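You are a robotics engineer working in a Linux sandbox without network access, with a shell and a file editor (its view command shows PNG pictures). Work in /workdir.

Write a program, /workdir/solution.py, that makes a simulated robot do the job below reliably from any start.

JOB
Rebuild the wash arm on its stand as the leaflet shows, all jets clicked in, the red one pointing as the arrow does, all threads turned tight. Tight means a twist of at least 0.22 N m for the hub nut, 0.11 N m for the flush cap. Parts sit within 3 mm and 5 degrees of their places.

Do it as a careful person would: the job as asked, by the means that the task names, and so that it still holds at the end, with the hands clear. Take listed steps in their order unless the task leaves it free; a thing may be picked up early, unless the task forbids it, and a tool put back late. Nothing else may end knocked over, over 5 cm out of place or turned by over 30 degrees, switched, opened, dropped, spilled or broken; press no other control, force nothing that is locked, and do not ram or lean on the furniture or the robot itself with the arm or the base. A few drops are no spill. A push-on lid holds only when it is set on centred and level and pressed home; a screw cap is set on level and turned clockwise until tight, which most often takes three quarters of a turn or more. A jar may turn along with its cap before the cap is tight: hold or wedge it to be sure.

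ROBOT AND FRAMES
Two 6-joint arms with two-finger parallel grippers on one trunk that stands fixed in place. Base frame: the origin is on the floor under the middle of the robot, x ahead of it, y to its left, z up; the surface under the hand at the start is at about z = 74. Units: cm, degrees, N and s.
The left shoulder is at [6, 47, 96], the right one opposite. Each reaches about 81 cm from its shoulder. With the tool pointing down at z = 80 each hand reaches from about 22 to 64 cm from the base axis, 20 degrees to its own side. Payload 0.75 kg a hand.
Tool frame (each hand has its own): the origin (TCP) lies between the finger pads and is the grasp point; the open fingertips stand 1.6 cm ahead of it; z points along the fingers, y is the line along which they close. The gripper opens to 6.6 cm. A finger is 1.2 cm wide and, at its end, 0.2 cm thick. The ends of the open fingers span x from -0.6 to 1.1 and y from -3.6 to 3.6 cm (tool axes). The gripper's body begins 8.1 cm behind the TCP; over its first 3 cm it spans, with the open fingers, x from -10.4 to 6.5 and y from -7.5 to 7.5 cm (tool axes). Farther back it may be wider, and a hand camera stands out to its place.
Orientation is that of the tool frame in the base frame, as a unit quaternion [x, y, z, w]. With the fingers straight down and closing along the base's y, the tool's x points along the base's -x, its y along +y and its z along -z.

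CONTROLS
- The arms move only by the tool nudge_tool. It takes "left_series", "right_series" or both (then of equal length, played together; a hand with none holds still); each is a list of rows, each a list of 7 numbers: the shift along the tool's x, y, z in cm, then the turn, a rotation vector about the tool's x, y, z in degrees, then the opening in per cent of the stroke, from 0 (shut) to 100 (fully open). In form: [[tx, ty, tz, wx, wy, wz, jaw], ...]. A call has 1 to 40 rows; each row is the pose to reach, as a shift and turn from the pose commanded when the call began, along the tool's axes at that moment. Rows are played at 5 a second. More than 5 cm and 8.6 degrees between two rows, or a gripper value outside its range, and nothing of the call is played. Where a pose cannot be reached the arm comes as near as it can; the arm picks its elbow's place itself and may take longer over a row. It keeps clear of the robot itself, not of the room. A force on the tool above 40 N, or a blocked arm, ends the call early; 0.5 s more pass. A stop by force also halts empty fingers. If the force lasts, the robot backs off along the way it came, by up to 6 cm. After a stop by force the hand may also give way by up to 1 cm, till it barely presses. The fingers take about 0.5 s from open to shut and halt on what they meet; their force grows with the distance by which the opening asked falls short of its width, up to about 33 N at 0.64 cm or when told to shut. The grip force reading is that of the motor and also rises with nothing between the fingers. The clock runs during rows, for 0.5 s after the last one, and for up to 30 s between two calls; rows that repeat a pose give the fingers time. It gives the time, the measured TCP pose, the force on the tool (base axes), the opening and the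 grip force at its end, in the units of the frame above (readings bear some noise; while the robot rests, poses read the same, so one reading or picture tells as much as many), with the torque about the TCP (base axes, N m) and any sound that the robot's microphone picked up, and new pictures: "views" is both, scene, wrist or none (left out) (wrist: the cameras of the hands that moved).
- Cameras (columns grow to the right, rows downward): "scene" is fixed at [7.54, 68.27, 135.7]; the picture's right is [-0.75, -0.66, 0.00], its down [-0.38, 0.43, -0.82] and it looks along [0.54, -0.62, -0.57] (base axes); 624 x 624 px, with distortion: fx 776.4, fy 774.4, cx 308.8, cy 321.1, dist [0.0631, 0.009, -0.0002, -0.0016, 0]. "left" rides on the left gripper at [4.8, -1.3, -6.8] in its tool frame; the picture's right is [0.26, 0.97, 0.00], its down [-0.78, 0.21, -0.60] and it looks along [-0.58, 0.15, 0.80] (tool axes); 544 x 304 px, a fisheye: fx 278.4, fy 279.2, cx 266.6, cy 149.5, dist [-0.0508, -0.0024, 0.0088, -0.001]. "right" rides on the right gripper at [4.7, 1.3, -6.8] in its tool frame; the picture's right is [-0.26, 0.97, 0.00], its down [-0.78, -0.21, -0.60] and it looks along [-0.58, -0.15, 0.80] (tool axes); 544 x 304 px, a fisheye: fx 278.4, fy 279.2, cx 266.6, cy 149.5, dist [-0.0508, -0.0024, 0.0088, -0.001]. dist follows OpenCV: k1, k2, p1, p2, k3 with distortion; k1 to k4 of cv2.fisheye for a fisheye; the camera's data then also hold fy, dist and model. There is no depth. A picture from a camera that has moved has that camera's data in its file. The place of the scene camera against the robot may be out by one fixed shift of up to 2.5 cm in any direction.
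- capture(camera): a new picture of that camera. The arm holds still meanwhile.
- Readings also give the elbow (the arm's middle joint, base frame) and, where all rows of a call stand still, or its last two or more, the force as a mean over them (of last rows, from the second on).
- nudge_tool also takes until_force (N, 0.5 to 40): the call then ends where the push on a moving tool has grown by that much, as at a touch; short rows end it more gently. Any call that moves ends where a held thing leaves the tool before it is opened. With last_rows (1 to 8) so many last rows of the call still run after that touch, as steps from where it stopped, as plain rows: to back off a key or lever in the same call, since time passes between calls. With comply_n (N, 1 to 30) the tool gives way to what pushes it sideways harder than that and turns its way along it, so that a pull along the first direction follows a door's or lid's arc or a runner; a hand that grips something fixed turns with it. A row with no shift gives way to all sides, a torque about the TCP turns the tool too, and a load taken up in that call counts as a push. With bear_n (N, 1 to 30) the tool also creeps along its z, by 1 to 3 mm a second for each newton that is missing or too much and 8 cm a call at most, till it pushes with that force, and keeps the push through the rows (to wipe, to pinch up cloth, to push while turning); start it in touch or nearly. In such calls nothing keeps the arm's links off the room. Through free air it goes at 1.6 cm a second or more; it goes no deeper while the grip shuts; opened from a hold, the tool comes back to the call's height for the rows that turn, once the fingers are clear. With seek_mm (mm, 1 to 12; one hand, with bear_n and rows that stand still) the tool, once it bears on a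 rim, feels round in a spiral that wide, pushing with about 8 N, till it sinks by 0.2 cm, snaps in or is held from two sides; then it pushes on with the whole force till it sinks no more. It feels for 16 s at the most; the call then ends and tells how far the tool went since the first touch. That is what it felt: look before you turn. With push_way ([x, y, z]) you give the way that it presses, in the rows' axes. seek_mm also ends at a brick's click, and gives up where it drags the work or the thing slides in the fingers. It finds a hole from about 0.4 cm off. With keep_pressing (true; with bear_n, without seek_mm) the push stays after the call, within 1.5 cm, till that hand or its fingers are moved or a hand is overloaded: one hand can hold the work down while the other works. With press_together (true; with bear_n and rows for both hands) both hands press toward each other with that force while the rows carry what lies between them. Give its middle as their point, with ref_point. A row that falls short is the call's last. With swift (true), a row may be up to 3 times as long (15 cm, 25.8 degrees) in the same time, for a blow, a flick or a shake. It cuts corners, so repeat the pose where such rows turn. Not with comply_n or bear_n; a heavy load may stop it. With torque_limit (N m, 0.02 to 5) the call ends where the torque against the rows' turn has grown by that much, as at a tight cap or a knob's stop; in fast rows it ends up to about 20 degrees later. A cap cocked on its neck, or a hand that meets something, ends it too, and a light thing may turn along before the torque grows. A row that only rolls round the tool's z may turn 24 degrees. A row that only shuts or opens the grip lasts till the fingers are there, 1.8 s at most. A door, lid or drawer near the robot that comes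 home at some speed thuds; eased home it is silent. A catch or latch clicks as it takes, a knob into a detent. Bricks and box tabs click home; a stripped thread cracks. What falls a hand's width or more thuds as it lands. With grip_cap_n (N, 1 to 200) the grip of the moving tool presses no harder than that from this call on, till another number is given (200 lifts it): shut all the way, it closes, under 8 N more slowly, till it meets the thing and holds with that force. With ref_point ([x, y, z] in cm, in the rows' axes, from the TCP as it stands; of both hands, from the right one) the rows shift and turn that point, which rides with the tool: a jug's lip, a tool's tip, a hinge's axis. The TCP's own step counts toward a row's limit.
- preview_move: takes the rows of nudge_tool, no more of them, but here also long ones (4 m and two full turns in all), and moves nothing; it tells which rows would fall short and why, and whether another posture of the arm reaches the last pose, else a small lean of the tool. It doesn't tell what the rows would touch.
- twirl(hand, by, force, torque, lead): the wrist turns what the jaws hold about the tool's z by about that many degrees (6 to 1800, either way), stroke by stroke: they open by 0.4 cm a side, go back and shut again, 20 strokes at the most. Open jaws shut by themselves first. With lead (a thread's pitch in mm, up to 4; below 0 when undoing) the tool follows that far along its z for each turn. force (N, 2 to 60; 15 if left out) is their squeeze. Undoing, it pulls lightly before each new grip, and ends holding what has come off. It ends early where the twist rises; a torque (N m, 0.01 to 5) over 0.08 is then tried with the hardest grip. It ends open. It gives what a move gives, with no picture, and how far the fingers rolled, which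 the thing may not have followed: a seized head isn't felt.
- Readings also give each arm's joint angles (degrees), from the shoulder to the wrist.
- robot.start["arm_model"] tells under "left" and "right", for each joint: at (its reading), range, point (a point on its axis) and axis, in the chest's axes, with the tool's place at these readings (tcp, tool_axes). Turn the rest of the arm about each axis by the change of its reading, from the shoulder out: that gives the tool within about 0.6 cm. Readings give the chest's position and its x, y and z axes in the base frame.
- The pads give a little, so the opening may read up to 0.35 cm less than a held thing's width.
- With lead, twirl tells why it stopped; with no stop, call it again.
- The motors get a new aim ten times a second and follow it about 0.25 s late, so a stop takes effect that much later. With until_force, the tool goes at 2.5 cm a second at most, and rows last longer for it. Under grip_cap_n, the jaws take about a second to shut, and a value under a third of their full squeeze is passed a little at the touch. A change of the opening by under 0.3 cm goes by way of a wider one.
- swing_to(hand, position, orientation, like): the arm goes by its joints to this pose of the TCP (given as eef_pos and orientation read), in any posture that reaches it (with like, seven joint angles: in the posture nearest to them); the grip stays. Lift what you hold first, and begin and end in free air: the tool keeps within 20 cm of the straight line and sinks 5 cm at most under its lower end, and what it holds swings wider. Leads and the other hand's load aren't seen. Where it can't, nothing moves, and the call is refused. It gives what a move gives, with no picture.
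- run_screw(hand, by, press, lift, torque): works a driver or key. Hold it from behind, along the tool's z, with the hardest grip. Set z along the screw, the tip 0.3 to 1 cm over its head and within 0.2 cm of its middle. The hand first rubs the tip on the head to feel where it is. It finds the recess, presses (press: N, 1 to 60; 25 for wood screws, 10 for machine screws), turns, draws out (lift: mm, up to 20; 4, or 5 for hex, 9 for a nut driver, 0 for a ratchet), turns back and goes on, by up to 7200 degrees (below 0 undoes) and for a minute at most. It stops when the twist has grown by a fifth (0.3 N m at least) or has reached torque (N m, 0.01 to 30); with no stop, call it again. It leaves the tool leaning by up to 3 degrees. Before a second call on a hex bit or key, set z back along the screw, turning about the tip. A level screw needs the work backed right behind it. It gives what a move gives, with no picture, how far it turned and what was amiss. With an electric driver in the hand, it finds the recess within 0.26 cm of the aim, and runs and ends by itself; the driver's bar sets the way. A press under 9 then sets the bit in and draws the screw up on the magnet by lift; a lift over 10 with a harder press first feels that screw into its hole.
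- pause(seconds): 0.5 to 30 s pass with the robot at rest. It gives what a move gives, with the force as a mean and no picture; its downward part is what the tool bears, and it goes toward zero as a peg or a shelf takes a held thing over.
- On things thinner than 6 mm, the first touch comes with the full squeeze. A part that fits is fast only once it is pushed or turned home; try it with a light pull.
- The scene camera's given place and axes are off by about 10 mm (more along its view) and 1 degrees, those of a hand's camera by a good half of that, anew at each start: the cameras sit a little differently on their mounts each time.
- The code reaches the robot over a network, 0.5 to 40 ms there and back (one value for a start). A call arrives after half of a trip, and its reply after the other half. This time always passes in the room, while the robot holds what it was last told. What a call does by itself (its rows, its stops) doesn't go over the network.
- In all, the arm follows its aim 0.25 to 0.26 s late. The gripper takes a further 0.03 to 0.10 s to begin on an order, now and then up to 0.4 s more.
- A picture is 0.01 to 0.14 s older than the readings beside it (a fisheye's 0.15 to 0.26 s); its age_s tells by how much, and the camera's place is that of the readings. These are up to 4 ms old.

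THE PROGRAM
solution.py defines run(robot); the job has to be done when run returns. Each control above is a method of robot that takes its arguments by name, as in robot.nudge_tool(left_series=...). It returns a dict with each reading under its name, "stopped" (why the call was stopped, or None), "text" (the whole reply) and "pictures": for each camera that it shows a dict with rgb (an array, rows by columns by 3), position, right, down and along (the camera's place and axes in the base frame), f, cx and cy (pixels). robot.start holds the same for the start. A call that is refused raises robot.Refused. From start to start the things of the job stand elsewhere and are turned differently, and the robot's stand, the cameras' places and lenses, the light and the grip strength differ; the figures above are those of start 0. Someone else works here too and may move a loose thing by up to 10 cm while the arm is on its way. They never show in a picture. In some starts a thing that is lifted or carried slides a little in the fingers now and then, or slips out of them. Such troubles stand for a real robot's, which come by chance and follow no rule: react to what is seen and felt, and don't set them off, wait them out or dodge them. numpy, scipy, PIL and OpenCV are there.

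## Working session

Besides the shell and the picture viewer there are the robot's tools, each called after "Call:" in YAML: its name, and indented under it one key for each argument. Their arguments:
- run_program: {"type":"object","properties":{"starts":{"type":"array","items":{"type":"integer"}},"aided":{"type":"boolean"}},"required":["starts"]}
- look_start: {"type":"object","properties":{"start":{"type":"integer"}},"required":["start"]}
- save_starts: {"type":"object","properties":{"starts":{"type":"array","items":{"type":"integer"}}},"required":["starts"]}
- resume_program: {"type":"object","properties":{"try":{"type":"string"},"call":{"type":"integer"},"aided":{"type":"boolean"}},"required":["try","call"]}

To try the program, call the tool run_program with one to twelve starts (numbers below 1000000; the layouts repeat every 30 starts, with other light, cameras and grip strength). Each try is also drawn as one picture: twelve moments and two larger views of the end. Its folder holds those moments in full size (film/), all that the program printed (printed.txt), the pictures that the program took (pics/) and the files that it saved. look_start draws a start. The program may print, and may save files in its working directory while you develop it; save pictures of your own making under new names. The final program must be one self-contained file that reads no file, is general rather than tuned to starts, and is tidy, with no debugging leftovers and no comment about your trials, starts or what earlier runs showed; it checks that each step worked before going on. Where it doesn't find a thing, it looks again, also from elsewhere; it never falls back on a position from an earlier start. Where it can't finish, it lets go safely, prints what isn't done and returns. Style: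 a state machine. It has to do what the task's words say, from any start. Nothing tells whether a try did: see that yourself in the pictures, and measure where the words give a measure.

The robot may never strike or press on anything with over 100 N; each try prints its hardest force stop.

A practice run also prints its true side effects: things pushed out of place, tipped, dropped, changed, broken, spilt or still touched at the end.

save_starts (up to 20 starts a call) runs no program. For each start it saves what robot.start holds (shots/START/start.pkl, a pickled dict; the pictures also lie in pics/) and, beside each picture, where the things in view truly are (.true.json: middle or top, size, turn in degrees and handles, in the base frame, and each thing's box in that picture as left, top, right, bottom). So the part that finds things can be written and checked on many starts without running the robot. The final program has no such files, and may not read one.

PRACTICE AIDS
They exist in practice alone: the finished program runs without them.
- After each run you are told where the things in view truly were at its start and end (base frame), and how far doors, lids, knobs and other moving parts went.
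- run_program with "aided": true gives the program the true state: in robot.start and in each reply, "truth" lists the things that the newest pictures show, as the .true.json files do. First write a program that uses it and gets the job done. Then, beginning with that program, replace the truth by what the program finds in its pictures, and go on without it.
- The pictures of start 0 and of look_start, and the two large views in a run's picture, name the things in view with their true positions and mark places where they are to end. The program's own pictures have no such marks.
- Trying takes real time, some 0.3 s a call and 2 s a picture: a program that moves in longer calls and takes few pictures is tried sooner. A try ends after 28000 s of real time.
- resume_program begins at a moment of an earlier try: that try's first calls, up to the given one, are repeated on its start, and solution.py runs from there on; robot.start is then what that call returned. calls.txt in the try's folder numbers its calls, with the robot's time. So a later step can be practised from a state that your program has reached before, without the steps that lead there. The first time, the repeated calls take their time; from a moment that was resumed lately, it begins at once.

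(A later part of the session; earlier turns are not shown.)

```bash
cd /workdir && ls
```

```text
__pycache__
an1.py
an10.py
an11.py
an12.py
an2.py
an3.py
an4.py
an5.py
an6.py
an7.py
an8.py
an9.py
arm0.py
arm1.py
build.py
cal004.pkl
dev0.py
fing.pkl
kin.py
main.py
pics
runs
shots
solution.py
src
start0
survey_dev.py
tools.py
v
vis.py
```

```bash
cd /workdir && cat src/a_base.py src/b_camera.py
```

```text
"""Rebuilds the wash arm on its stand, in the order of the leaflet.

The hand cameras survey the counter, and the same pictures calibrate both arms. Things are
located by fitting the outlines of their shapes to the edges in the pictures. A state machine
then brings the stand within reach and fits one part after the other. Units: cm, degrees, N, s.
"""
import math
from collections import namedtuple

import cv2
import numpy as np
from scipy import ndimage
from scipy.spatial import cKDTree
from scipy.spatial.transform import Rotation

# ---------------------------------------------------------------- geometry

X, Y, Z = np.eye(3)
TABLE = 74.0
DOWN = np.diag([-1.0, 1.0, -1.0])


class Trouble(Exception):
    """A step has not worked; the state machine looks again and retries."""


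def norm(v):
    return float(np.linalg.norm(v))


def turn(vector):
    """Rotation matrix of a rotation vector."""
    return cv2.Rodrigues(np.radians(np.asarray(vector, float)))[0]


def turn_of(matrix):
    """Rotation vector of a rotation matrix."""
    return np.degrees(cv2.Rodrigues(np.ascontiguousarray(matrix))[0].ravel())


def wrap(angle):
    return (angle + 180.0) % 360.0 - 180.0


def heading(v):
    return math.degrees(math.atan2(v[1], v[0]))


def angle_between(a, b):
    return math.degrees(math.acos(min(1.0, max(-1.0, float(a @ b)))))


def swing(a, b):
    """The shortest rotation that takes the direction a to the direction b."""
    axis = np.cross(a, b)
    return turn(axis / max(norm(axis), 1e-9) * angle_between(a, b))


class Pose:
    """A frame: its origin p and its axes, the columns of R."""

    def __init__(self, p=(0, 0, 0), R=None):
        self.p = np.array(p, float)
        self.R = np.eye(3) if R is None else R

    def __matmul__(self, other):
        return Pose(self.p + self.R @ other.p, self.R @ other.R)

    def __add__(self, shift):
        return Pose(self.p + shift, self.R)

    def inverse(self):
        return Pose(-self.p @ self.R, self.R.T)

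    def place(self, points):
        return np.asarray(points) @ self.R.T + self.p

    def local(self, points):
        return (np.asarray(points) - self.p) @ self.R

    def turned(self, R, about):
        return Pose(about + R @ (self.p - about), R @ self.R)

    @property
    def yaw(self):
        return heading(self.R[:, 0])

    @property
    def tilt(self):
        return angle_between(self.R[:, 2], Z)


def flat(x, y, yaw=0.0, z=TABLE):
    return Pose((x, y, z), turn(Z * yaw))


# ---------------------------------------------------------------- arm model

SIGN = {"left": 1.0, "right": -1.0}
UPPER_ARM, FOREARM, HAND = np.array([5.955, 0.0, 30.0]), 30.0, 19.97
JOINT_AXES = (Z, Y, Y, Z, Y, Z)
JOINT_LOW = np.array([-170.0, -95.0, 22.0, -100.0, 18.0, -168.0])
JOINT_HIGH = np.array([170.0, 68.0, 160.0, 100.0, 118.0, 168.0])
STIFFNESS = np.array([43.0, 265.0, 227.0, 10.0, 37.0, 10.0])    # N m per radian
REST_OFFSET = np.array([0.0, -0.9, 0.0, 0.0, -0.4, 0.0])        # command less reading, mid-friction
SLIDING_BAND = np.array([0.07, 0.9, 0.3, 0.05, 0.1, 0.1])
STICKING_BAND = np.array([0.3, 1.3, 1.0, 0.5, 0.7, 0.5])
RUN_UP = np.array([0.6, 2.6, 1.6, 1.0, 1.2, 1.0])
STROKE = 6.6

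# An arm's errors: joint zeros, joint flex, place of the shoulder, place of the camera.
ZERO, FLEX, BASE_TURN, BASE_SHIFT, EYE_SHIFT, EYE_TURN = (
    slice(0, 6), slice(6, 10), slice(10, 13), slice(13, 16), slice(16, 19), slice(19, 22))
ERROR_SPREAD = np.array([1, 1, 1, 2.5, 2.5, 3] + [0.05, 0.1, 0.5, 0.5] + [0.3] * 3 + [0.4] * 3
                        + [0.7] * 3 + [0.5] * 3)


def shoulder(side):
    return np.array([6.0, 47.0 * SIGN[side], 96.0])


def forward(side, q):
    """The tool's pose, and a point and the direction of each joint's axis."""
    p, R, points, axes = shoulder(side), np.eye(3), [], []
    for angle, axis, link in zip(q, JOINT_AXES, (0 * Z, UPPER_ARM, FOREARM * Z, 0 * Z, 0 * Z, HAND * Z)):
        R = R @ turn(axis * angle)
        points.append(p)
        axes.append(R @ axis)
        p = p + R @ link
    return Pose(p, R), np.array(points), np.array(axes)


def backward(side, tool):
    """Joint angles for a tool pose; the arm is stretched out where the pose is too far."""
    wrist = tool.p - tool.R[:, 2] * HAND - shoulder(side)
    upper, offset = norm(UPPER_ARM), math.atan2(UPPER_ARM[0], UPPER_ARM[2])
    cosine = min(1.0, max(-1.0, (wrist @ wrist - upper ** 2 - FOREARM ** 2) / (2 * upper * FOREARM)))
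    bend = math.acos(cosine)
    lean = (math.atan2(math.hypot(wrist[0], wrist[1]), wrist[2])
            - math.atan2(FOREARM * math.sin(bend), upper + FOREARM * cosine))
    M = (turn(Z * heading(wrist)) @ turn(Y * math.degrees(lean + bend))).T @ tool.R
    return np.degrees([math.atan2(wrist[1], wrist[0]), lean - offset, bend + offset,
                       math.atan2(M[1, 2], M[0, 2]), math.acos(min(1.0, M[2, 2])),
                       math.atan2(M[2, 1], -M[2, 0])])


def weight_torques(side, q):
    """Torques of the links' weight on the shoulder, the elbow and the first two wrist joints."""
    tool, points, axes = forward(side, q)
    centres = np.array([points[1:3].mean(0), points[2:4].mean(0), points[4] + tool.R[:, 2] * 7])
    loads = np.array([[0.8, 0.7, 0.9], [0, 0.7, 0.9], [0, 0, 0.9], [0, 0, 0.9]]) * 0.098
    levers = loads @ centres - loads.sum(1)[:, None] * points[1:5]
    return levers[:, 0] * axes[1:5, 1] - levers[:, 1] * axes[1:5, 0]


def camera_mount(side, errors=None):
    """The hand camera in the tool's frame."""
    s = -SIGN[side]
    u, _, v = np.linalg.svd([[-0.2555 * s, -0.776, -0.5767], [0.9668, -0.205 * s, -0.1523 * s],
                             [0.0, -0.5965, 0.8026]])
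    mount = Pose((4.79, 1.25 * s, -6.79), u @ v)
    if errors is None:
        return mount
    return Pose(mount.p + errors[EYE_SHIFT], turn(errors[EYE_TURN]) @ mount.R)


def true_tool(side, errors, q):
    """Where the tool really is at these joint readings."""
    q = q + errors[ZERO] + np.r_[0, errors[FLEX] * weight_torques(side, q), 0]
    return forward(side, q)[0].turned(turn(errors[BASE_TURN]), shoulder(side)) + errors[BASE_SHIFT]


# ---------------------------------------------------------------- fingers and pictures

FINGERTIP, PAD_MIDDLE = 1.57, 0.35
# Sections of a finger: distance behind the tip, from x, to x, from y, to y (beyond half the opening).
FINGER = np.array([(0.0, -0.10, 0.87, 0.00, 0.17), (4.2, -1.55, 1.75, 0.42, 1.98),
                   (5.2, -1.90, 2.00, 0.45, 3.30), (6.5, -2.00, 2.00, 0.50, 3.70),
                   (9.7, -2.00, 2.00, 0.00, 3.00)])


def finger_corners(width, sign, behind):
    """The four corners of a finger's sections, in the tool's frame."""
    x0, x1, y0, y1 = (np.interp(behind, FINGER[:, 0], FINGER[:, k]) for k in range(1, 5))
    z = FINGERTIP - np.asarray(behind, float)
    return np.stack([np.stack([x, sign * (width / 2 + y), z], -1) for x in (x0, x1) for y in (y0, y1)], -2)


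class Lens:
    """A fisheye lens."""

    def __init__(self, picture):
        self.f = np.array([picture["f"], picture["fy"]])
        self.centre = np.array([picture["cx"], picture["cy"]])
        self.series = np.r_[picture["dist"][3::-1], 1.0]

    def pixels(self, points):
        r = np.hypot(points[..., 0], points[..., 1]) + 1e-12
        t = np.arctan2(r, points[..., 2])
        t2, (a, b, c, d, _) = t * t, self.series
        scale = t * (1 + t2 * (d + t2 * (c + t2 * (b + t2 * a)))) / r
        return points[..., :2] * scale[..., None] * self.f + self.centre

    def rays(self, pixels):
        xy = (np.asarray(pixels, float) - self.centre) / self.f
        r = np.hypot(xy[..., 0], xy[..., 1]) + 1e-12
        t = r
        for _ in range(8):
            t = r / np.polyval(self.series, t * t)
        return np.concatenate([xy * (np.sin(t) / r)[..., None], np.cos(t)[..., None]], -1)


def fill_hull(mask, pixels, value=1):
    hull = cv2.convexHull(np.round(np.clip(pixels, -2000, 2000) * 8).astype(np.int32))
    cv2.fillConvexPoly(mask, hull, value, cv2.LINE_8, 3)


def grow(mask, by):
    disc = cv2.getStructuringElement(cv2.MORPH_ELLIPSE, (2 * by + 1, 2 * by + 1))
    return cv2.dilate(mask.astype(np.uint8), disc) > 0


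def sample(image, pixels, how=cv2.INTER_LINEAR):
    """The image's values at an array of pixels of shape (rows, columns, 2)."""
    return cv2.remap(image, pixels.astype(np.float32), None, how, borderMode=cv2.BORDER_REPLICATE)


def within(mask, pixels):
    """Whether each pixel lies on the mask; those off the picture don't."""
    u = np.round(pixels).astype(int)
    on = (u >= 0).all(-1) & (u[..., 0] < mask.shape[1]) & (u[..., 1] < mask.shape[0])
    u[~on] = 0
    return on & mask[u[..., 1], u[..., 0]]


class View:
    """A hand camera's picture, with the joint readings that it was taken at."""

    def __init__(self, arm, picture):
        self.arm, self.width, self.lens, self.rgb = arm, arm.width, Lens(picture), picture["rgb"]
        u, _, v = np.linalg.svd(np.array([picture["right"], picture["down"], picture["along"]]).T)
        self.q = backward(arm.side, Pose(picture["position"], u @ v) @ camera_mount(arm.side).inverse())
        self.tone = np.sqrt(self.rgb.astype(np.float32))
        self.refresh()

    def camera(self, errors):
        return true_tool(self.arm.side, errors, self.q) @ camera_mount(self.arm.side, errors)

    def refresh(self):
        """Works out the camera's pose and the free part of the picture from the arm's calibration."""
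        mount = camera_mount(self.arm.side, self.arm.errors)
        self.tool = true_tool(self.arm.side, self.arm.errors, self.q)
        self.eye = self.tool @ mount
        self.fingers = np.zeros(self.rgb.shape[:2], np.uint8)
        for sign in (1, -1):
            corners = finger_corners(self.width, sign, np.arange(0, 9.7, 0.6))
            corners = np.concatenate([corners, (corners[:, :2] + corners[:, 2:]) / 2], 1)
            sections = self.lens.pixels(mount.local(corners))
            for a, b in zip(sections, sections[1:]):
                fill_hull(self.fingers, np.r_[a, b])
        rows, columns = np.indices(self.fingers.shape)
        radius = np.hypot(columns - self.lens.centre[0], rows - self.lens.centre[1]) / self.lens.f[0]
        self.free = ~grow(self.fingers, 3) & (radius < 0.96)
        self.free[:3] = self.free[-3:] = self.free[:, :3] = self.free[:, -3:] = False

    def pixels(self, points):
        return self.lens.pixels(self.eye.local(points))

    def rays(self, pixels):
        return self.lens.rays(pixels) @ self.eye.R.T

    def sees(self, points):
        return within(self.free, self.pixels(points))
```

```bash
cd /workdir && cat src/c_arm.py build.py tools.py
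```

```text
# ---------------------------------------------------------------- arm control

TRAVEL_HEIGHT = TABLE + 15.0


def downward(yaw, pitch=0.0, roll=0.0):
    """Fingers down, the camera looking toward yaw; with pitch the fingers lean that way too."""
    return turn(Z * yaw) @ turn(-Y * pitch) @ turn(X * roll) @ DOWN


class Arm:
    """One arm, moved in the calibrated frame, with its joints' friction allowed for."""

    def __init__(self, robot, side):
        self.robot, self.side = robot, side
        self.errors = np.zeros(len(ERROR_SPREAD))
        self.offset = REST_OFFSET.copy()
        self.sounds = []
        self.read(robot.start)
        self.command = self.q.copy()
        self.opening = self.width

    def read(self, reply):
        def value(name):
            return reply[f"{self.side}_{name}"]
        self.q = backward(self.side, Pose(value("eef_pos"), Rotation.from_quat(value("orientation")).as_matrix()))
        self.width = value("gripper_width")
        self.twist = -value("wrist_torque")[2]
        self.sounds += [line for line in reply["text"].splitlines() if line.startswith("heard")]

    @property
    def tool(self):
        return true_tool(self.side, self.errors, self.q)

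    def distance(self, point):
        return norm((point - shoulder(self.side))[:2])

    def bearing(self, point):
        return heading(point - shoulder(self.side))

    def joints(self, tool):
        """The readings at which the tool really has this pose."""
        return self.corrected(tool, backward(self.side, tool))

    def corrected(self, tool, ideal):
        q = ideal - self.errors[ZERO]
        for _ in range(2):
            q = q + wrap(ideal - backward(self.side, true_tool(self.side, self.errors, q)))
        return q

    def leeway(self, tool):
        """How far the joints are from their limits at this pose; below 0 it is out of reach."""
        q = backward(self.side, tool) - self.errors[ZERO]
        return float(np.minimum(q - JOINT_LOW, JOINT_HIGH - q).min())

    def play(self, commands, opening=None, **options):
        """Sends joint commands as rows. Gives the reason for a stop, if there was one."""
        if opening is not None:
            self.opening = opening
        jaw = min(100.0, 100.0 * self.opening / STROKE)
        path = [self.command]
        for q in commands:
            a, b = forward(self.side, path[-1])[0], forward(self.side, q)[0]
            rows = 1 + int(max(norm(a.p - b.p) / 4.5, norm(turn_of(a.R.T @ b.R)) / 8.1))
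            path += list(np.linspace(path[-1], q, rows + 1)[1:])
        while len(path) > 1:
            origin = forward(self.side, path[0])[0].inverse()
            steps = [origin @ forward(self.side, q)[0] for q in path[1:41]]
            rows = [[round(float(v), 4) for v in (*s.p, *turn_of(s.R), jaw)] for s in steps]
            reply = self.robot.nudge_tool(**{f"{self.side}_series": rows}, **options)
            path = path[len(rows):]
            self.command = path[0]
            self.read(reply)
            if reply["stopped"] or "out of reach" in reply["text"]:
                self.command = self.q.copy()
                return reply["stopped"] or "out of reach"
        return None

    def run(self, commands, opening=None):
        stopped = self.play(commands, opening)
        if stopped:
            raise Trouble(f"the {self.side} arm was stopped: {stopped}")

    def resync(self):
        """In free air the command lies within the joints' friction of the readings."""
        self.command = self.q + REST_OFFSET + np.clip(self.command - self.q - REST_OFFSET, -STICKING_BAND, STICKING_BAND)
        self.offset = (self.offset + REST_OFFSET) / 2

    def follow(self, path, opening=None, relax=True):
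        """Goes through joint readings, leading each joint by its friction."""
        commands, last = [], self.q
        for q in path:
            commands.append(q + self.offset + SLIDING_BAND * np.clip((q - last) / 0.05, -1, 1))
            last = q
        self.run(commands + [commands[-1]] * 2 + [last + self.offset] * relax, opening)

    def line(self, start, goal, step):
        """Readings along a straight line of the TCP, the wrist's joints turning evenly."""
        a, b = backward(self.side, start), backward(self.side, goal)
        rows = 1 + int(max(norm(goal.p - start.p) / step, abs(b - a).max() / 6.5))
        return [self.joints(Pose(start.p + (goal.p - start.p) * t, forward(self.side, a + (b - a) * t)[0].R))
                for t in np.arange(1, rows + 1) / rows]

    def go(self, *goals, opening=None, step=3.0):
        path, start = [], self.tool
        for goal in goals:
            path += self.line(start, goal, step)
            start = goal
        self.follow(path, opening)

    def reachable(self, tool):
        """The pose, drawn toward the shoulder as far as the arm's length demands."""
        inward = -turn(Z * self.bearing(tool.p))[:, 0]
        while backward(self.side, tool)[2] < JOINT_LOW[2] + 3:
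            tool = tool + inward * 0.3
        return tool

    def travel(self, goal, opening=None, height=TRAVEL_HEIGHT):
        """Goes up, across and down to a pose in free air."""
        start = self.tool
        over = [self.reachable(t + Z * max(0.0, height - t.p[2])) for t in (start, goal)]
        self.go(*over, goal, opening=opening, step=4.0)
        self.resync()

    def descent(self, goal):
        """The readings at a pose, and the way that each joint turns as the tool sinks there."""
        q = self.joints(goal)
        way = np.where(self.joints(goal + -0.5 * Z) - q < -0.02, -1.0, 1.0)
        return q, way, [q + self.offset + way * (SLIDING_BAND - RUN_UP * k) for k in (1, 1, 0.5, 0.2)]

    def land(self, goal, tolerance=0.08, tries=4):
        """Comes down exactly on a pose: each try has the same run-up and corrects the last one's error."""
        for attempt in range(tries):
            q, way, run_up = self.descent(goal)
            self.run(run_up + [q + self.offset + way * SLIDING_BAND] * 2)
            self.offset = self.offset + np.clip(q - self.q, -1, 1) * (0.6 if attempt else 0.9)
            miss = goal.p - self.tool.p
            if norm(miss[:2]) < tolerance and abs(miss[2]) < 1.8 * tolerance:
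                break

    def sink(self, goal, depth, run_up=True):
        """Goes straight down from a pose; where it meets something, it leans on it lightly."""
        _, way, commands = self.descent(goal)
        depths = np.r_[np.linspace(0, depth, 2 + int(depth / 0.25)), depth, depth]
        self.run(commands * run_up + [self.joints(goal + -d * Z) + self.offset + way * SLIDING_BAND for d in depths])

    def bearing_down(self, q, force):
        """The command that pushes straight down with a force at these readings."""
        tool, points, axes = forward(self.side, q)
        bend = np.degrees(-force * np.cross(axes, tool.p - points)[:, 2] / 100 / STIFFNESS)
        return q + self.offset + bend + np.clip(bend / 0.1, -1, 1) * SLIDING_BAND

    def press(self, force):
        self.run([self.bearing_down(self.q, force)] * 3)

    def grip(self, opening):
        self.run([self.command] * 3, opening)

    def look(self):
        return View(self, self.robot.capture(camera=self.side)["pictures"][self.side])

    def park(self):
        self.travel(Pose((30, 46 * SIGN[self.side], TABLE + 23), DOWN))
import glob
open('/workdir/main.py','w').write(''.join(open(f).read() for f in sorted(glob.glob('/workdir/src/*.py'))))
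import pickle, json, numpy as np, cv2
from PIL import Image
def start(n): return pickle.load(open(f'/workdir/shots/{n}/start.pkl','rb'))
def truth(n):
    out={}
    L=[]
    for c in ('scene','left','right'):
        for t in json.load(open(f'/workdir/shots/{n}/pics/000_{c}.true.json'))['things']:
            k=(t['name'],tuple(t['centre']))
            if k not in out: out[k]=t
    return list(out.values())
def save(name,img,s=1,interp=cv2.INTER_CUBIC):
    if s!=1: img=cv2.resize(img,None,fx=s,fy=s,interpolation=interp)
    Image.fromarray(img).save('/workdir/v/'+name+'.png')
def grid(ims,nc):
    h=max(i.shape[0] for i in ims); w=max(i.shape[1] for i in ims)
    nr=(len(ims)+nc-1)//nc
    G=np.zeros((nr*h,nc*w,3),np.uint8)
    for k,i in enumerate(ims):
        G[k//nc*h:k//nc*h+i.shape[0],k%nc*w:k%nc*w+i.shape[1]]=i
    return G
K=(278.4,279.2,266.6,149.5); DK=(-0.0508,-0.0024,0.0088,-0.001)
def proj(X):
    X=np.asarray(X,float); r=np.hypot(X[...,0],X[...,1])+1e-12; t=np.arctan2(r,X[...,2]); t2=t*t
    s=t*(1+t2*(DK[0]+t2*(DK[1]+t2*(DK[2]+t2*DK[3]))))/r
    return np.stack([K[0]*s*X[...,0]+K[2],K[1]*s*X[...,1]+K[3]],-1)
def unproj(u):
    u=np.asarray(u,float); x=(u[...,0]-K[2])/K[0]; y=(u[...,1]-K[3])/K[1]; d=np.hypot(x,y)+1e-12; t=d.copy()
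    for _ in range(8):
        t2=t*t; t=d/(1+t2*(DK[0]+t2*(DK[1]+t2*(DK[2]+t2*DK[3]))))
    s=np.sin(t)/d
    return np.stack([x*s,y*s,np.cos(t)],-1)
def campose(p): return np.array(p['position']),np.array([p['right'],p['down'],p['along']]).T
```

```bash
cd /workdir && cat an1.py an2.py vis.py; cat solution.py | head -80
```

```text
from tools import *; from kin import *
from scipy.optimize import least_squares
np.set_printoptions(precision=2,suppress=True,linewidth=200)
def blobs(rgb):
    f=cv2.GaussianBlur(rgb.astype(np.float32),(0,0),0.7); r,g,b=f[...,0],f[...,1],f[...,2]
    M={'spray jet':(b-r>0.55*b)&(b>45),'drive jet':(r-g>0.5*r)&(r>50)&(g-b<0.2*r),'hub nut':(r-b>0.55*r)&(g>0.55*r)&(r>50),'thrust washer':(r-b>0.55*r)&(g>0.5*r)&(r>30),'flush cap':(f.max(2)<62)&(f.max(2)-f.min(2)<12)}
    out={}
    for k,m in M.items():
        m=m.astype(np.uint8); cs,_=cv2.findContours(m,cv2.RETR_EXTERNAL,cv2.CHAIN_APPROX_NONE); out[k]=[]
        for c in cs:
            h=cv2.convexHull(c); mo=cv2.moments(h)
            x,y,w,hh=cv2.boundingRect(c)
            if mo['m00']>25 and mo['m00']<2500 and x>0 and y>0 and x+w<544 and y+hh<304: out[k].append((mo['m10']/mo['m00'],mo['m01']/mo['m00'],mo['m00']))
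    return out
def mount(side):
    s=1 if side=='right' else -1
    R=np.array([[-0.2555*s,-0.776,-0.5767],[0.9668,-0.205*s,-0.1523*s],[0,-0.5965,0.8026]]); u,_,v=np.linalg.svd(R)
    return np.array([4.79,1.25*s,-6.79]),u@v
def gather(n,side):
    L=pickle.load(open(f'runs/004_start{n}/log.pkl','rb')); T=truth(n); D=[]
    for l in L:
        if l['tag']!='cal' or l['side']!=side: continue
        p=l['d']['pictures'][side]; c,R=campose(p); B=blobs(p['rgb']); X=[];U=[]
        fm=cv2.dilate(((p['rgb'].max(2)<45)).astype(np.uint8),np.ones((5,5)))
        n_,lab,st,_=cv2.connectedComponentsWithStats(fm); fm=np.isin(lab,[i for i in range(1,n_) if st[i,4]>4000])
        dist=cv2.distanceTransform((~fm).astype(np.uint8),cv2.DIST_L2,3)
        for t in T:
            if t['name'] not in B or not B[t['name']] or t['tilt']>30: continue
            P=np.array(t['centre'])+([0,0,0.15] if 'jet' in t['name'] else 0)
            u=proj(R.T@(P-c)); b=np.array(B[t['name']]); dd=np.hypot(*(b[:,:2]-u).T); k=dd.argmin()
            if dd[k]<24 and dist[int(b[k,1]),int(b[k,0])]>np.sqrt(b[k,2])*.7: X.append(P);U.append(b[k,:2])
        mp,mR=mount(side); tR=R@mR.T; tp=c-tR@mp
        D.append(dict(X=np.array(X).reshape(-1,3),U=np.array(U).reshape(-1,2),q=ik(side,tp,tR),p=tp,R=tR,qc=ik(side,l['cp'],l['cR'])))
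    return D
def grav(side,q):
    p,R,P,A=fk(side,q,True)
    C=[(P[1]+P[2])/2,(P[2]+P[4])/2,P[4]+R[:,2]*7]; m=[0.8,0.7,0.9]; tau=np.zeros(6)
    for c,mm,last in zip(C,m,(1,2,5)):
        for j in range(last+1): tau[j]+=np.cross(c-P[j],[0,0,-9.8*mm])@A[j]/100
    return tau
if __name__=='__main__':
  for n in (0,6,14):
    for side in ('left','right'):
        D=gather(n,side); mp,mR=mount(side)
        for d in D: d['g']=grav(side,d['q'])
        def model(x,d):
            p,R=fk(side,d['q']+x[:6]+x[12:18]*d['g']); 
            p=SH[side]+rv(x[18:21])@(p-SH[side])+x[21:24]; R=rv(x[18:21])@R
            return p,R
        for name,sig in (('off',[2]*6+[.5]*3+[.6]*3+[1e-4]*12),('off+g',[2]*6+[.5]*3+[.6]*3+[.3,.3,.3,2,2,2]+[1e-4]*6),('all',[2]*6+[.5]*3+[.6]*3+[.3,.3,.3,2,2,2]+[.5]*6)):
            sig=np.array(sig)
            def res(z):
                x=z*sig; r=[]
                for d in D:
                    p,R=model(x,d); c=p+R@(mp+x[6:9]); Rc=R@rv(x[9:12])@mR
                    r.append((proj((d['X']-c)@Rc)-d['U']).ravel())
                return np.r_[np.concatenate(r),z]
            o=least_squares(res,np.zeros(24),loss='soft_l1'); x=o.x*sig; r=o.fun[:-24]
            print(n,side,name,len(r)//2,'med',np.median(abs(r)).round(2),'q',x[:6],'cam',x[6:12],'g',x[12:18],'b',x[18:])
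        e=np.array([np.r_[model(x,d)[0]-d['p'],lg(model(x,d)[1]@d['R'].T)] for d in D]); print('  err mean',e.mean(0),'sd',e.std(0))
from an1 import *
import sys
def calib(n,side):
    D=gather(n,side); mp,mR=mount(side)
    for d in D: d['g']=grav(side,d['q'])
    sig=np.array([1,1,1,2,2,3]+[.6]*3+[.4]*3+[.01,.05,.1,.5,.5,.01]+[.3,.3,.3,.4,.4,.4])
    def res(z):
        x=z*sig; r=[]
        for d in D:
            p,R=truepose(side,x,d['q']); c=p+R@(mp+x[6:9]); Rc=R@rv(x[9:12])@mR
            r.append((proj((d['X']-c)@Rc)-d['U']).ravel()/0.5)
        return np.r_[np.concatenate(r),z]
    return least_squares(res,np.zeros(24),loss='soft_l1').x*sig
def truepose(side,x,q):
    p,R=fk(side,q+x[:6]+x[12:18]*grav(side,q))
    return SH[side]+rv(x[18:21])@(p-SH[side])+x[21:24],rv(x[18:21])@R
def truecam(side,x,pic):
    c,R=campose(pic); mp,mR=mount(side); tR=R@mR.T; u,_,v=np.linalg.svd(tR); tR=u@v; q=ik(side,c-tR@mp,tR)
    p,R=truepose(side,x,q); return p+R@(mp+x[6:9]),R@rv(x[9:12])@mR
def search(img,u,n,reach,pol=None):
    offs=np.arange(-reach-1,reach+1.01,.5)
    S=(u[:,None]+offs[None,:,None]*n[:,None]).astype(np.float32)
    v=cv2.remap(img,S[...,0],S[...,1],cv2.INTER_CUBIC,borderMode=cv2.BORDER_REPLICATE)
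    d=v[:,2:]-v[:,:-2]; offs=offs[1:-1]
    s=np.linalg.norm(d,axis=-1) if d.ndim==3 else np.maximum(pol*d,0)
    w=s*np.exp(-.5*(offs/reach)**2); k=np.clip(w.argmax(1),1,len(offs)-2); i=np.arange(len(u))
    a,b,c=s[i,k-1],s[i,k],s[i,k+1]; den=np.minimum(a-2*b+c,-1e-6)
    return offs[k]+.5*np.clip(.5*(a-c)/den,-1,1),b*(b>=np.maximum(a,c))
if __name__=='__main__':
    C={(n,s):calib(n,s) for n in (0,6,14) for s in ('left','right')}
    pickle.dump(C,open('cal004.pkl','wb'))
    for k,x in C.items(): print(k,x[6:12])
    # finger model: per finger xa,xb,zt,y0,t,kfar,knear,kyout,kxout,kyin
    def lines(f,s,w):
        xa,xb,zt,y0,t,kf,kn,ky,kx,ki=f; y=s*(w/2+y0)
        h=np.linspace(0.25,2.6,10)[:,None]; e=np.linspace(.2,.8,5)[:,None]
        A=np.array([xa,y,zt]);B=np.array([xb,y,zt])
        df=np.array([-kf,s*ki,-1]);do=np.array([kx,s*ky,-1]);dn=np.array([kn,s*ki,-1])
        return [(B+h*df,df),(A+[0,s*t,0]+h*do,do),(A+e*(B-A),B-A),(A+h*dn,dn)]
    V=[]
    for ci,(n,s) in enumerate(C):
        for l in pickle.load(open(f'runs/004_start{n}/log.pkl','rb')):
            if l['tag']=='jaw' and l['side']==s and l['last'][s+'_gripper_width']>2:
                im=l['d']['pictures'][s]['rgb']; V.append((ci,s,l['last'][s+'_gripper_width'],im,np.sqrt(im.astype(np.float32).mean(2))))
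    X=list(C.values())
    def pts(z,v):
        ci,s,w,_,_=v; mp,mR=mount(s); m=X[ci][6:12]+z[20+ci*6:26+ci*6]; c=mp+m[:3]; R=rv(m[3:])@mR; U=[];N=[]
        for k,sg in enumerate((-1,1)):
            f=z[k*10:k*10+10]; mid=proj((np.array([.3,sg*(w/2+.5),0.2])-c)@R)
            for j,(P,d) in enumerate(lines(f,sg,w)[:3]):
                u=proj((P-c)@R); t=proj((P+d*.01-c)@R)-u; nn=np.c_[t[:,1],-t[:,0]]; nn/=np.linalg.norm(nn,axis=1)[:,None]
                nn*=np.sign(((u-mid)*nn).sum()); 
                if j!=1 and sg*c[1]>w/2-.9: u=u*np.nan
                U.append(u);N.append(nn)
        return np.vstack(U),np.vstack(N)
    z=np.r_[[.7,-.5,1.6,0,.2,.2,.2,.45,.3,0]*2,np.zeros(36)]; z0=z.copy()
    sg=np.r_[[.5,.5,.3,.3,.1,.3,.3,.3,.3,.1]*2,[.15,.15,.25,.3,.3,.3]*6]
    for reach in (20,14,10,6,4,2,2):
        M=[]
        for v in V:
            u,nn=pts(z,v); good=np.isfinite(u[:,0]); o,s=search(v[4],np.nan_to_num(u),nn,reach,1); good&=s>.5
            M.append((np.nan_to_num(u)+o[:,None]*nn,nn,good))
        def res(z): return np.r_[np.concatenate([np.nan_to_num(((pts(z,v)[0]-m[0])*m[1]).sum(1))[m[2]] for v,m in zip(V,M)])/max(.5,reach/5),(z-z0)/sg]
        o=least_squares(res,z,loss='soft_l1',max_nfev=6); z=o.x; print(reach,np.median(abs(o.fun))*max(.5,reach/5),z[:10],z[10:20])
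    print(z[20:].reshape(6,6)); pickle.dump(z,open('fing.pkl','wb'))
import numpy as np, cv2
from tools import proj, unproj
class Lathe:
    """Solid of revolution; profile (r,z) runs counter-clockwise round the cross-section."""
    def __init__(s, profile, at=(0,0,0), axes=None, n=32, crease=0.5):
        s.rz=np.array(profile,float); s.at=np.array(at,float); s.axes=np.eye(3) if axes is None else axes; s.n=n; s.crease=crease
        d=np.roll(s.rz,-1,0)-s.rz; s.len=np.linalg.norm(d,axis=1); s.nrm=np.c_[d[:,1],-d[:,0]]/s.len[:,None]
        s.z0=s.rz[:,1].min()-.1; s.cell=.02
        m=np.zeros((int((s.rz[:,1].max()-s.z0)/s.cell)+8,2*int(s.rz[:,0].max()/s.cell)+17),np.uint8); s.mid=m.shape[1]//2
        for sg in (1,-1): cv2.fillPoly(m,[np.round(np.c_[s.mid+sg*s.rz[:,0]/s.cell,(s.rz[:,1]-s.z0)/s.cell]).astype(np.int32)],1)
        s.section=cv2.erode(m,np.ones((5,5),np.uint8))[:,s.mid:]>0
    def inside(s,X):
        X=(X-s.at)@s.axes; h,w=s.section.shape
        return s.section[np.clip(((X[...,2]-s.z0)/s.cell+.5).astype(int),0,h-1),np.minimum((np.hypot(X[...,0],X[...,1])/s.cell+.5).astype(int),w-1)]
    def contour(s,eye):
        e=(eye-s.at)@s.axes; rho=np.hypot(e[0],e[1])+1e-9; pe=np.arctan2(e[1],e[0]); out=[]
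        a=pe+(np.arange(s.n)+.5)*2*np.pi/s.n; er=np.c_[np.cos(a),np.sin(a),0*a]; et=np.c_[-np.sin(a),np.cos(a),0*a]; ez=np.array([0,0,1.])
        for i,(r,z) in enumerate(s.rz):
            if r>0:
                P=er*r+ez*z; n1=er*s.nrm[i-1,0]+ez*s.nrm[i-1,1]; n2=er*s.nrm[i,0]+ez*s.nrm[i,1]
                f1=((e-P)*n1).sum(1)>0; f2=((e-P)*n2).sum(1)>0
                out.append((P,et,n1+n2,np.where(f1^f2,1.,np.where(f1&f2,s.crease*(s.nrm[i-1]@s.nrm[i]<.8),0))))
            r2,z2=s.rz[(i+1)%len(s.rz)]; nr,nz=s.nrm[i]
            if r>0 and r2>0:
                c=(r-nz*(e[2]-z)/max(nr,1e-6))/rho; k=6; t=(np.arange(k)[:,None]+.5)/k
                for sg in (1,-1):
                    b=pe+sg*np.arccos(np.clip(c,-1,1)); u=np.array([np.cos(b),np.sin(b),0]); T=u*(r2-r)+ez*(z2-z)
                    out.append((u*r+ez*z+t*T,np.tile(T/s.len[i],(k,1)),np.tile(u*nr+ez*nz,(k,1)),np.full(k,float(nr>.1 and abs(c)<1 and s.len[i]>.25))))
        P,T,O,W=[np.concatenate(x) for x in zip(*out)]
        return P@s.axes.T+s.at,T@s.axes.T,O@s.axes.T,W
class Block:
    def __init__(s,lo,hi,n=(12,6,4),crease=.5): s.lo=np.minimum(lo,hi).astype(float); s.hi=np.maximum(lo,hi).astype(float); s.n=n; s.crease=crease
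    def inside(s,X): return ((X>s.lo+.04)&(X<s.hi-.04)).all(-1)
    def contour(s,eye):
        out=[]; I=np.eye(3)
        for a in range(3):
            b,c=(a+1)%3,(a+2)%3; k=s.n[a]
            for sb in (-1,1):
                for sc in (-1,1):
                    P=np.zeros((k,3)); P[:,a]=s.lo[a]+(np.arange(k)+.5)/k*(s.hi[a]-s.lo[a]); P[:,b]=(s.hi if sb>0 else s.lo)[b]; P[:,c]=(s.hi if sc>0 else s.lo)[c]
                    f1=sb*(eye[b]-P[0,b])>0; f2=sc*(eye[c]-P[0,c])>0
                    out.append((P,np.tile(I[a],(k,1)),np.tile(sb*I[b]+sc*I[c],(k,1)),np.full(k,1. if f1!=f2 else s.crease*f1)))
        return [np.concatenate(x) for x in zip(*out)]
class Ring:
    def __init__(s,at,r,n=20): s.at=np.array(at,float); s.r=r; s.n=n
    def inside(s,X): return np.zeros(X.shape[:-1],bool)
    def contour(s,eye):
        a=np.arange(s.n)*2*np.pi/s.n; er=np.c_[np.cos(a),np.sin(a),0*a]
        return s.at+er*s.r,np.c_[-np.sin(a),np.cos(a),0*a],er,np.full(s.n,float(eye[2]>s.at[2]))
STEPS=np.r_[np.arange(.06,1,.12),np.arange(1,8,.35)]
def contour(model,eye,occl=True):
    P,T,O,W=[np.concatenate(x) for x in zip(*[m.contour(eye) for m in model])]
    if occl:
        k=np.flatnonzero(W>0); v=eye-P[k]; v/=np.linalg.norm(v,axis=1)[:,None]; X=P[k,None]+STEPS[None,:,None]*v[:,None]
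        hid=np.zeros(len(k),bool)
        for m in model: hid|=m.inside(X).any(1)
        W[k[hid]]=0
    return P,T,O,W
def image_contour(c,Rc,p,R,P,T,O):
    f=lambda X: proj((X@R.T+p-c)@Rc)
    u=f(P); t=f(P+.01*T)-u; n=np.c_[t[:,1],-t[:,0]]; n/=np.linalg.norm(n,axis=1)[:,None]+1e-12
    n*=np.where(((f(P+.01*O)-u)*n).sum(1)<0,-1,1)[:,None]
    return u,n
import sys; sys.path.insert(0,'/workdir')
from arm1 import *
import io,contextlib,traceback
C=pickle.load(open('/workdir/cal004.pkl','rb'))
Z=np.array([0,0,1.]); E5=np.eye(6)[5]; KP=np.array([43,265,227,10,37,10])
def pick(H,name,c,R,zt,width,xo=0.):
    g=np.array([c[0],c[1],zt])-R[:,2]*1.57*0.7-R[:,0]*xo; g[2]=zt-R[2,2]*1.57
    H.move([*H.p[:2],max(H.p[2],88)]); H.move([*(g-R[:,2]*6)[:2],88],R,jaw=min(100,(width+1.6)/.066))
    H.move(g-R[:,2]*4,R); H.move(g+Z*.5,R,step=1.5); H.lower(g,R,tol=.1); H.grip(0,tag='grip '+name)
    H.move(H.p+Z*6,R); t=H.truth(name,tag='held'); return np.array(t['centre'])-H.p,H.R.copy()
def hover(H,rel,R0,Rt,p): return p-Rt@R0.T@rel
def push(H,F,tag):
    q=H.q; dq=np.degrees(jac(H.side,q)[:3].T@[0,0,-F]/100/KP)
    H.play([q+H.centre+dq+np.sign(dq)*[0,.9,.3,0,0,0]]*3,tag=tag)
def run(robot):
  with open('out.txt','w') as f, contextlib.redirect_stdout(f):
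   try:
    R=Arm(robot,'right',C[6,'right']); R.jaw=0; R.cmd=R.q+R.centre+[0,4.15,2.26,-.22,-.1,0]; R.play([R.q+R.centre]*3); R.grip(45); R.move(R.p+Z*6); R.heal()
    S=np.array([35.05,5.6,74]); ax=Rz(-64)[:,0]
    c=np.array([59.2,-24.6,75.9]); Rt=lean('right',c,0); rel,R0=pick(R,'cap',c,Rt,75.1,2.7,.3)
    P=S+ax*14.3; Rt=pose(150); top=hover(R,rel,R0,Rt,P+Z*(7.7+1.15)); R.move(R.p+Z*5); R.move(top+Z*2,Rt); R.lower(top+Z*.3,Rt,on=1,tag='cap on'); R.truth('cap')
    for s in range(8):
        c=R.cmd.copy(); R.play([c+E5*10*(i+1) for i in range(20)],torque_limit=.12,tag='stroke'); print(R.q[5]-c[5]); t=R.truth('cap')
        if R.d['stopped']: break
        R.grip(62); g=np.array(t['centre'])+Z*.8-Rt[:,0]*.3; R.move(g+Z*.5,Rt); R.lower(g,Rt); R.grip(0)
    for k in range(14):
        c=R.cmd.copy(); R.play([c+E5*1.5*(i+1) for i in range(2)]); d=R.d
        print('   spin %.1f off %.2f'%(R.q[5],R.cmd[5]-R.q[5]),d['right_wrist_torque'],R.w,R.p)
        if k%4==1: R.truth('cap')
    R.play([R.cmd-E5*(R.cmd[5]-R.q[5])]); R.grip(62); R.move(R.p+Z*5); R.truth('cap')
   except Exception: traceback.print_exc(file=f)
   dump()
```

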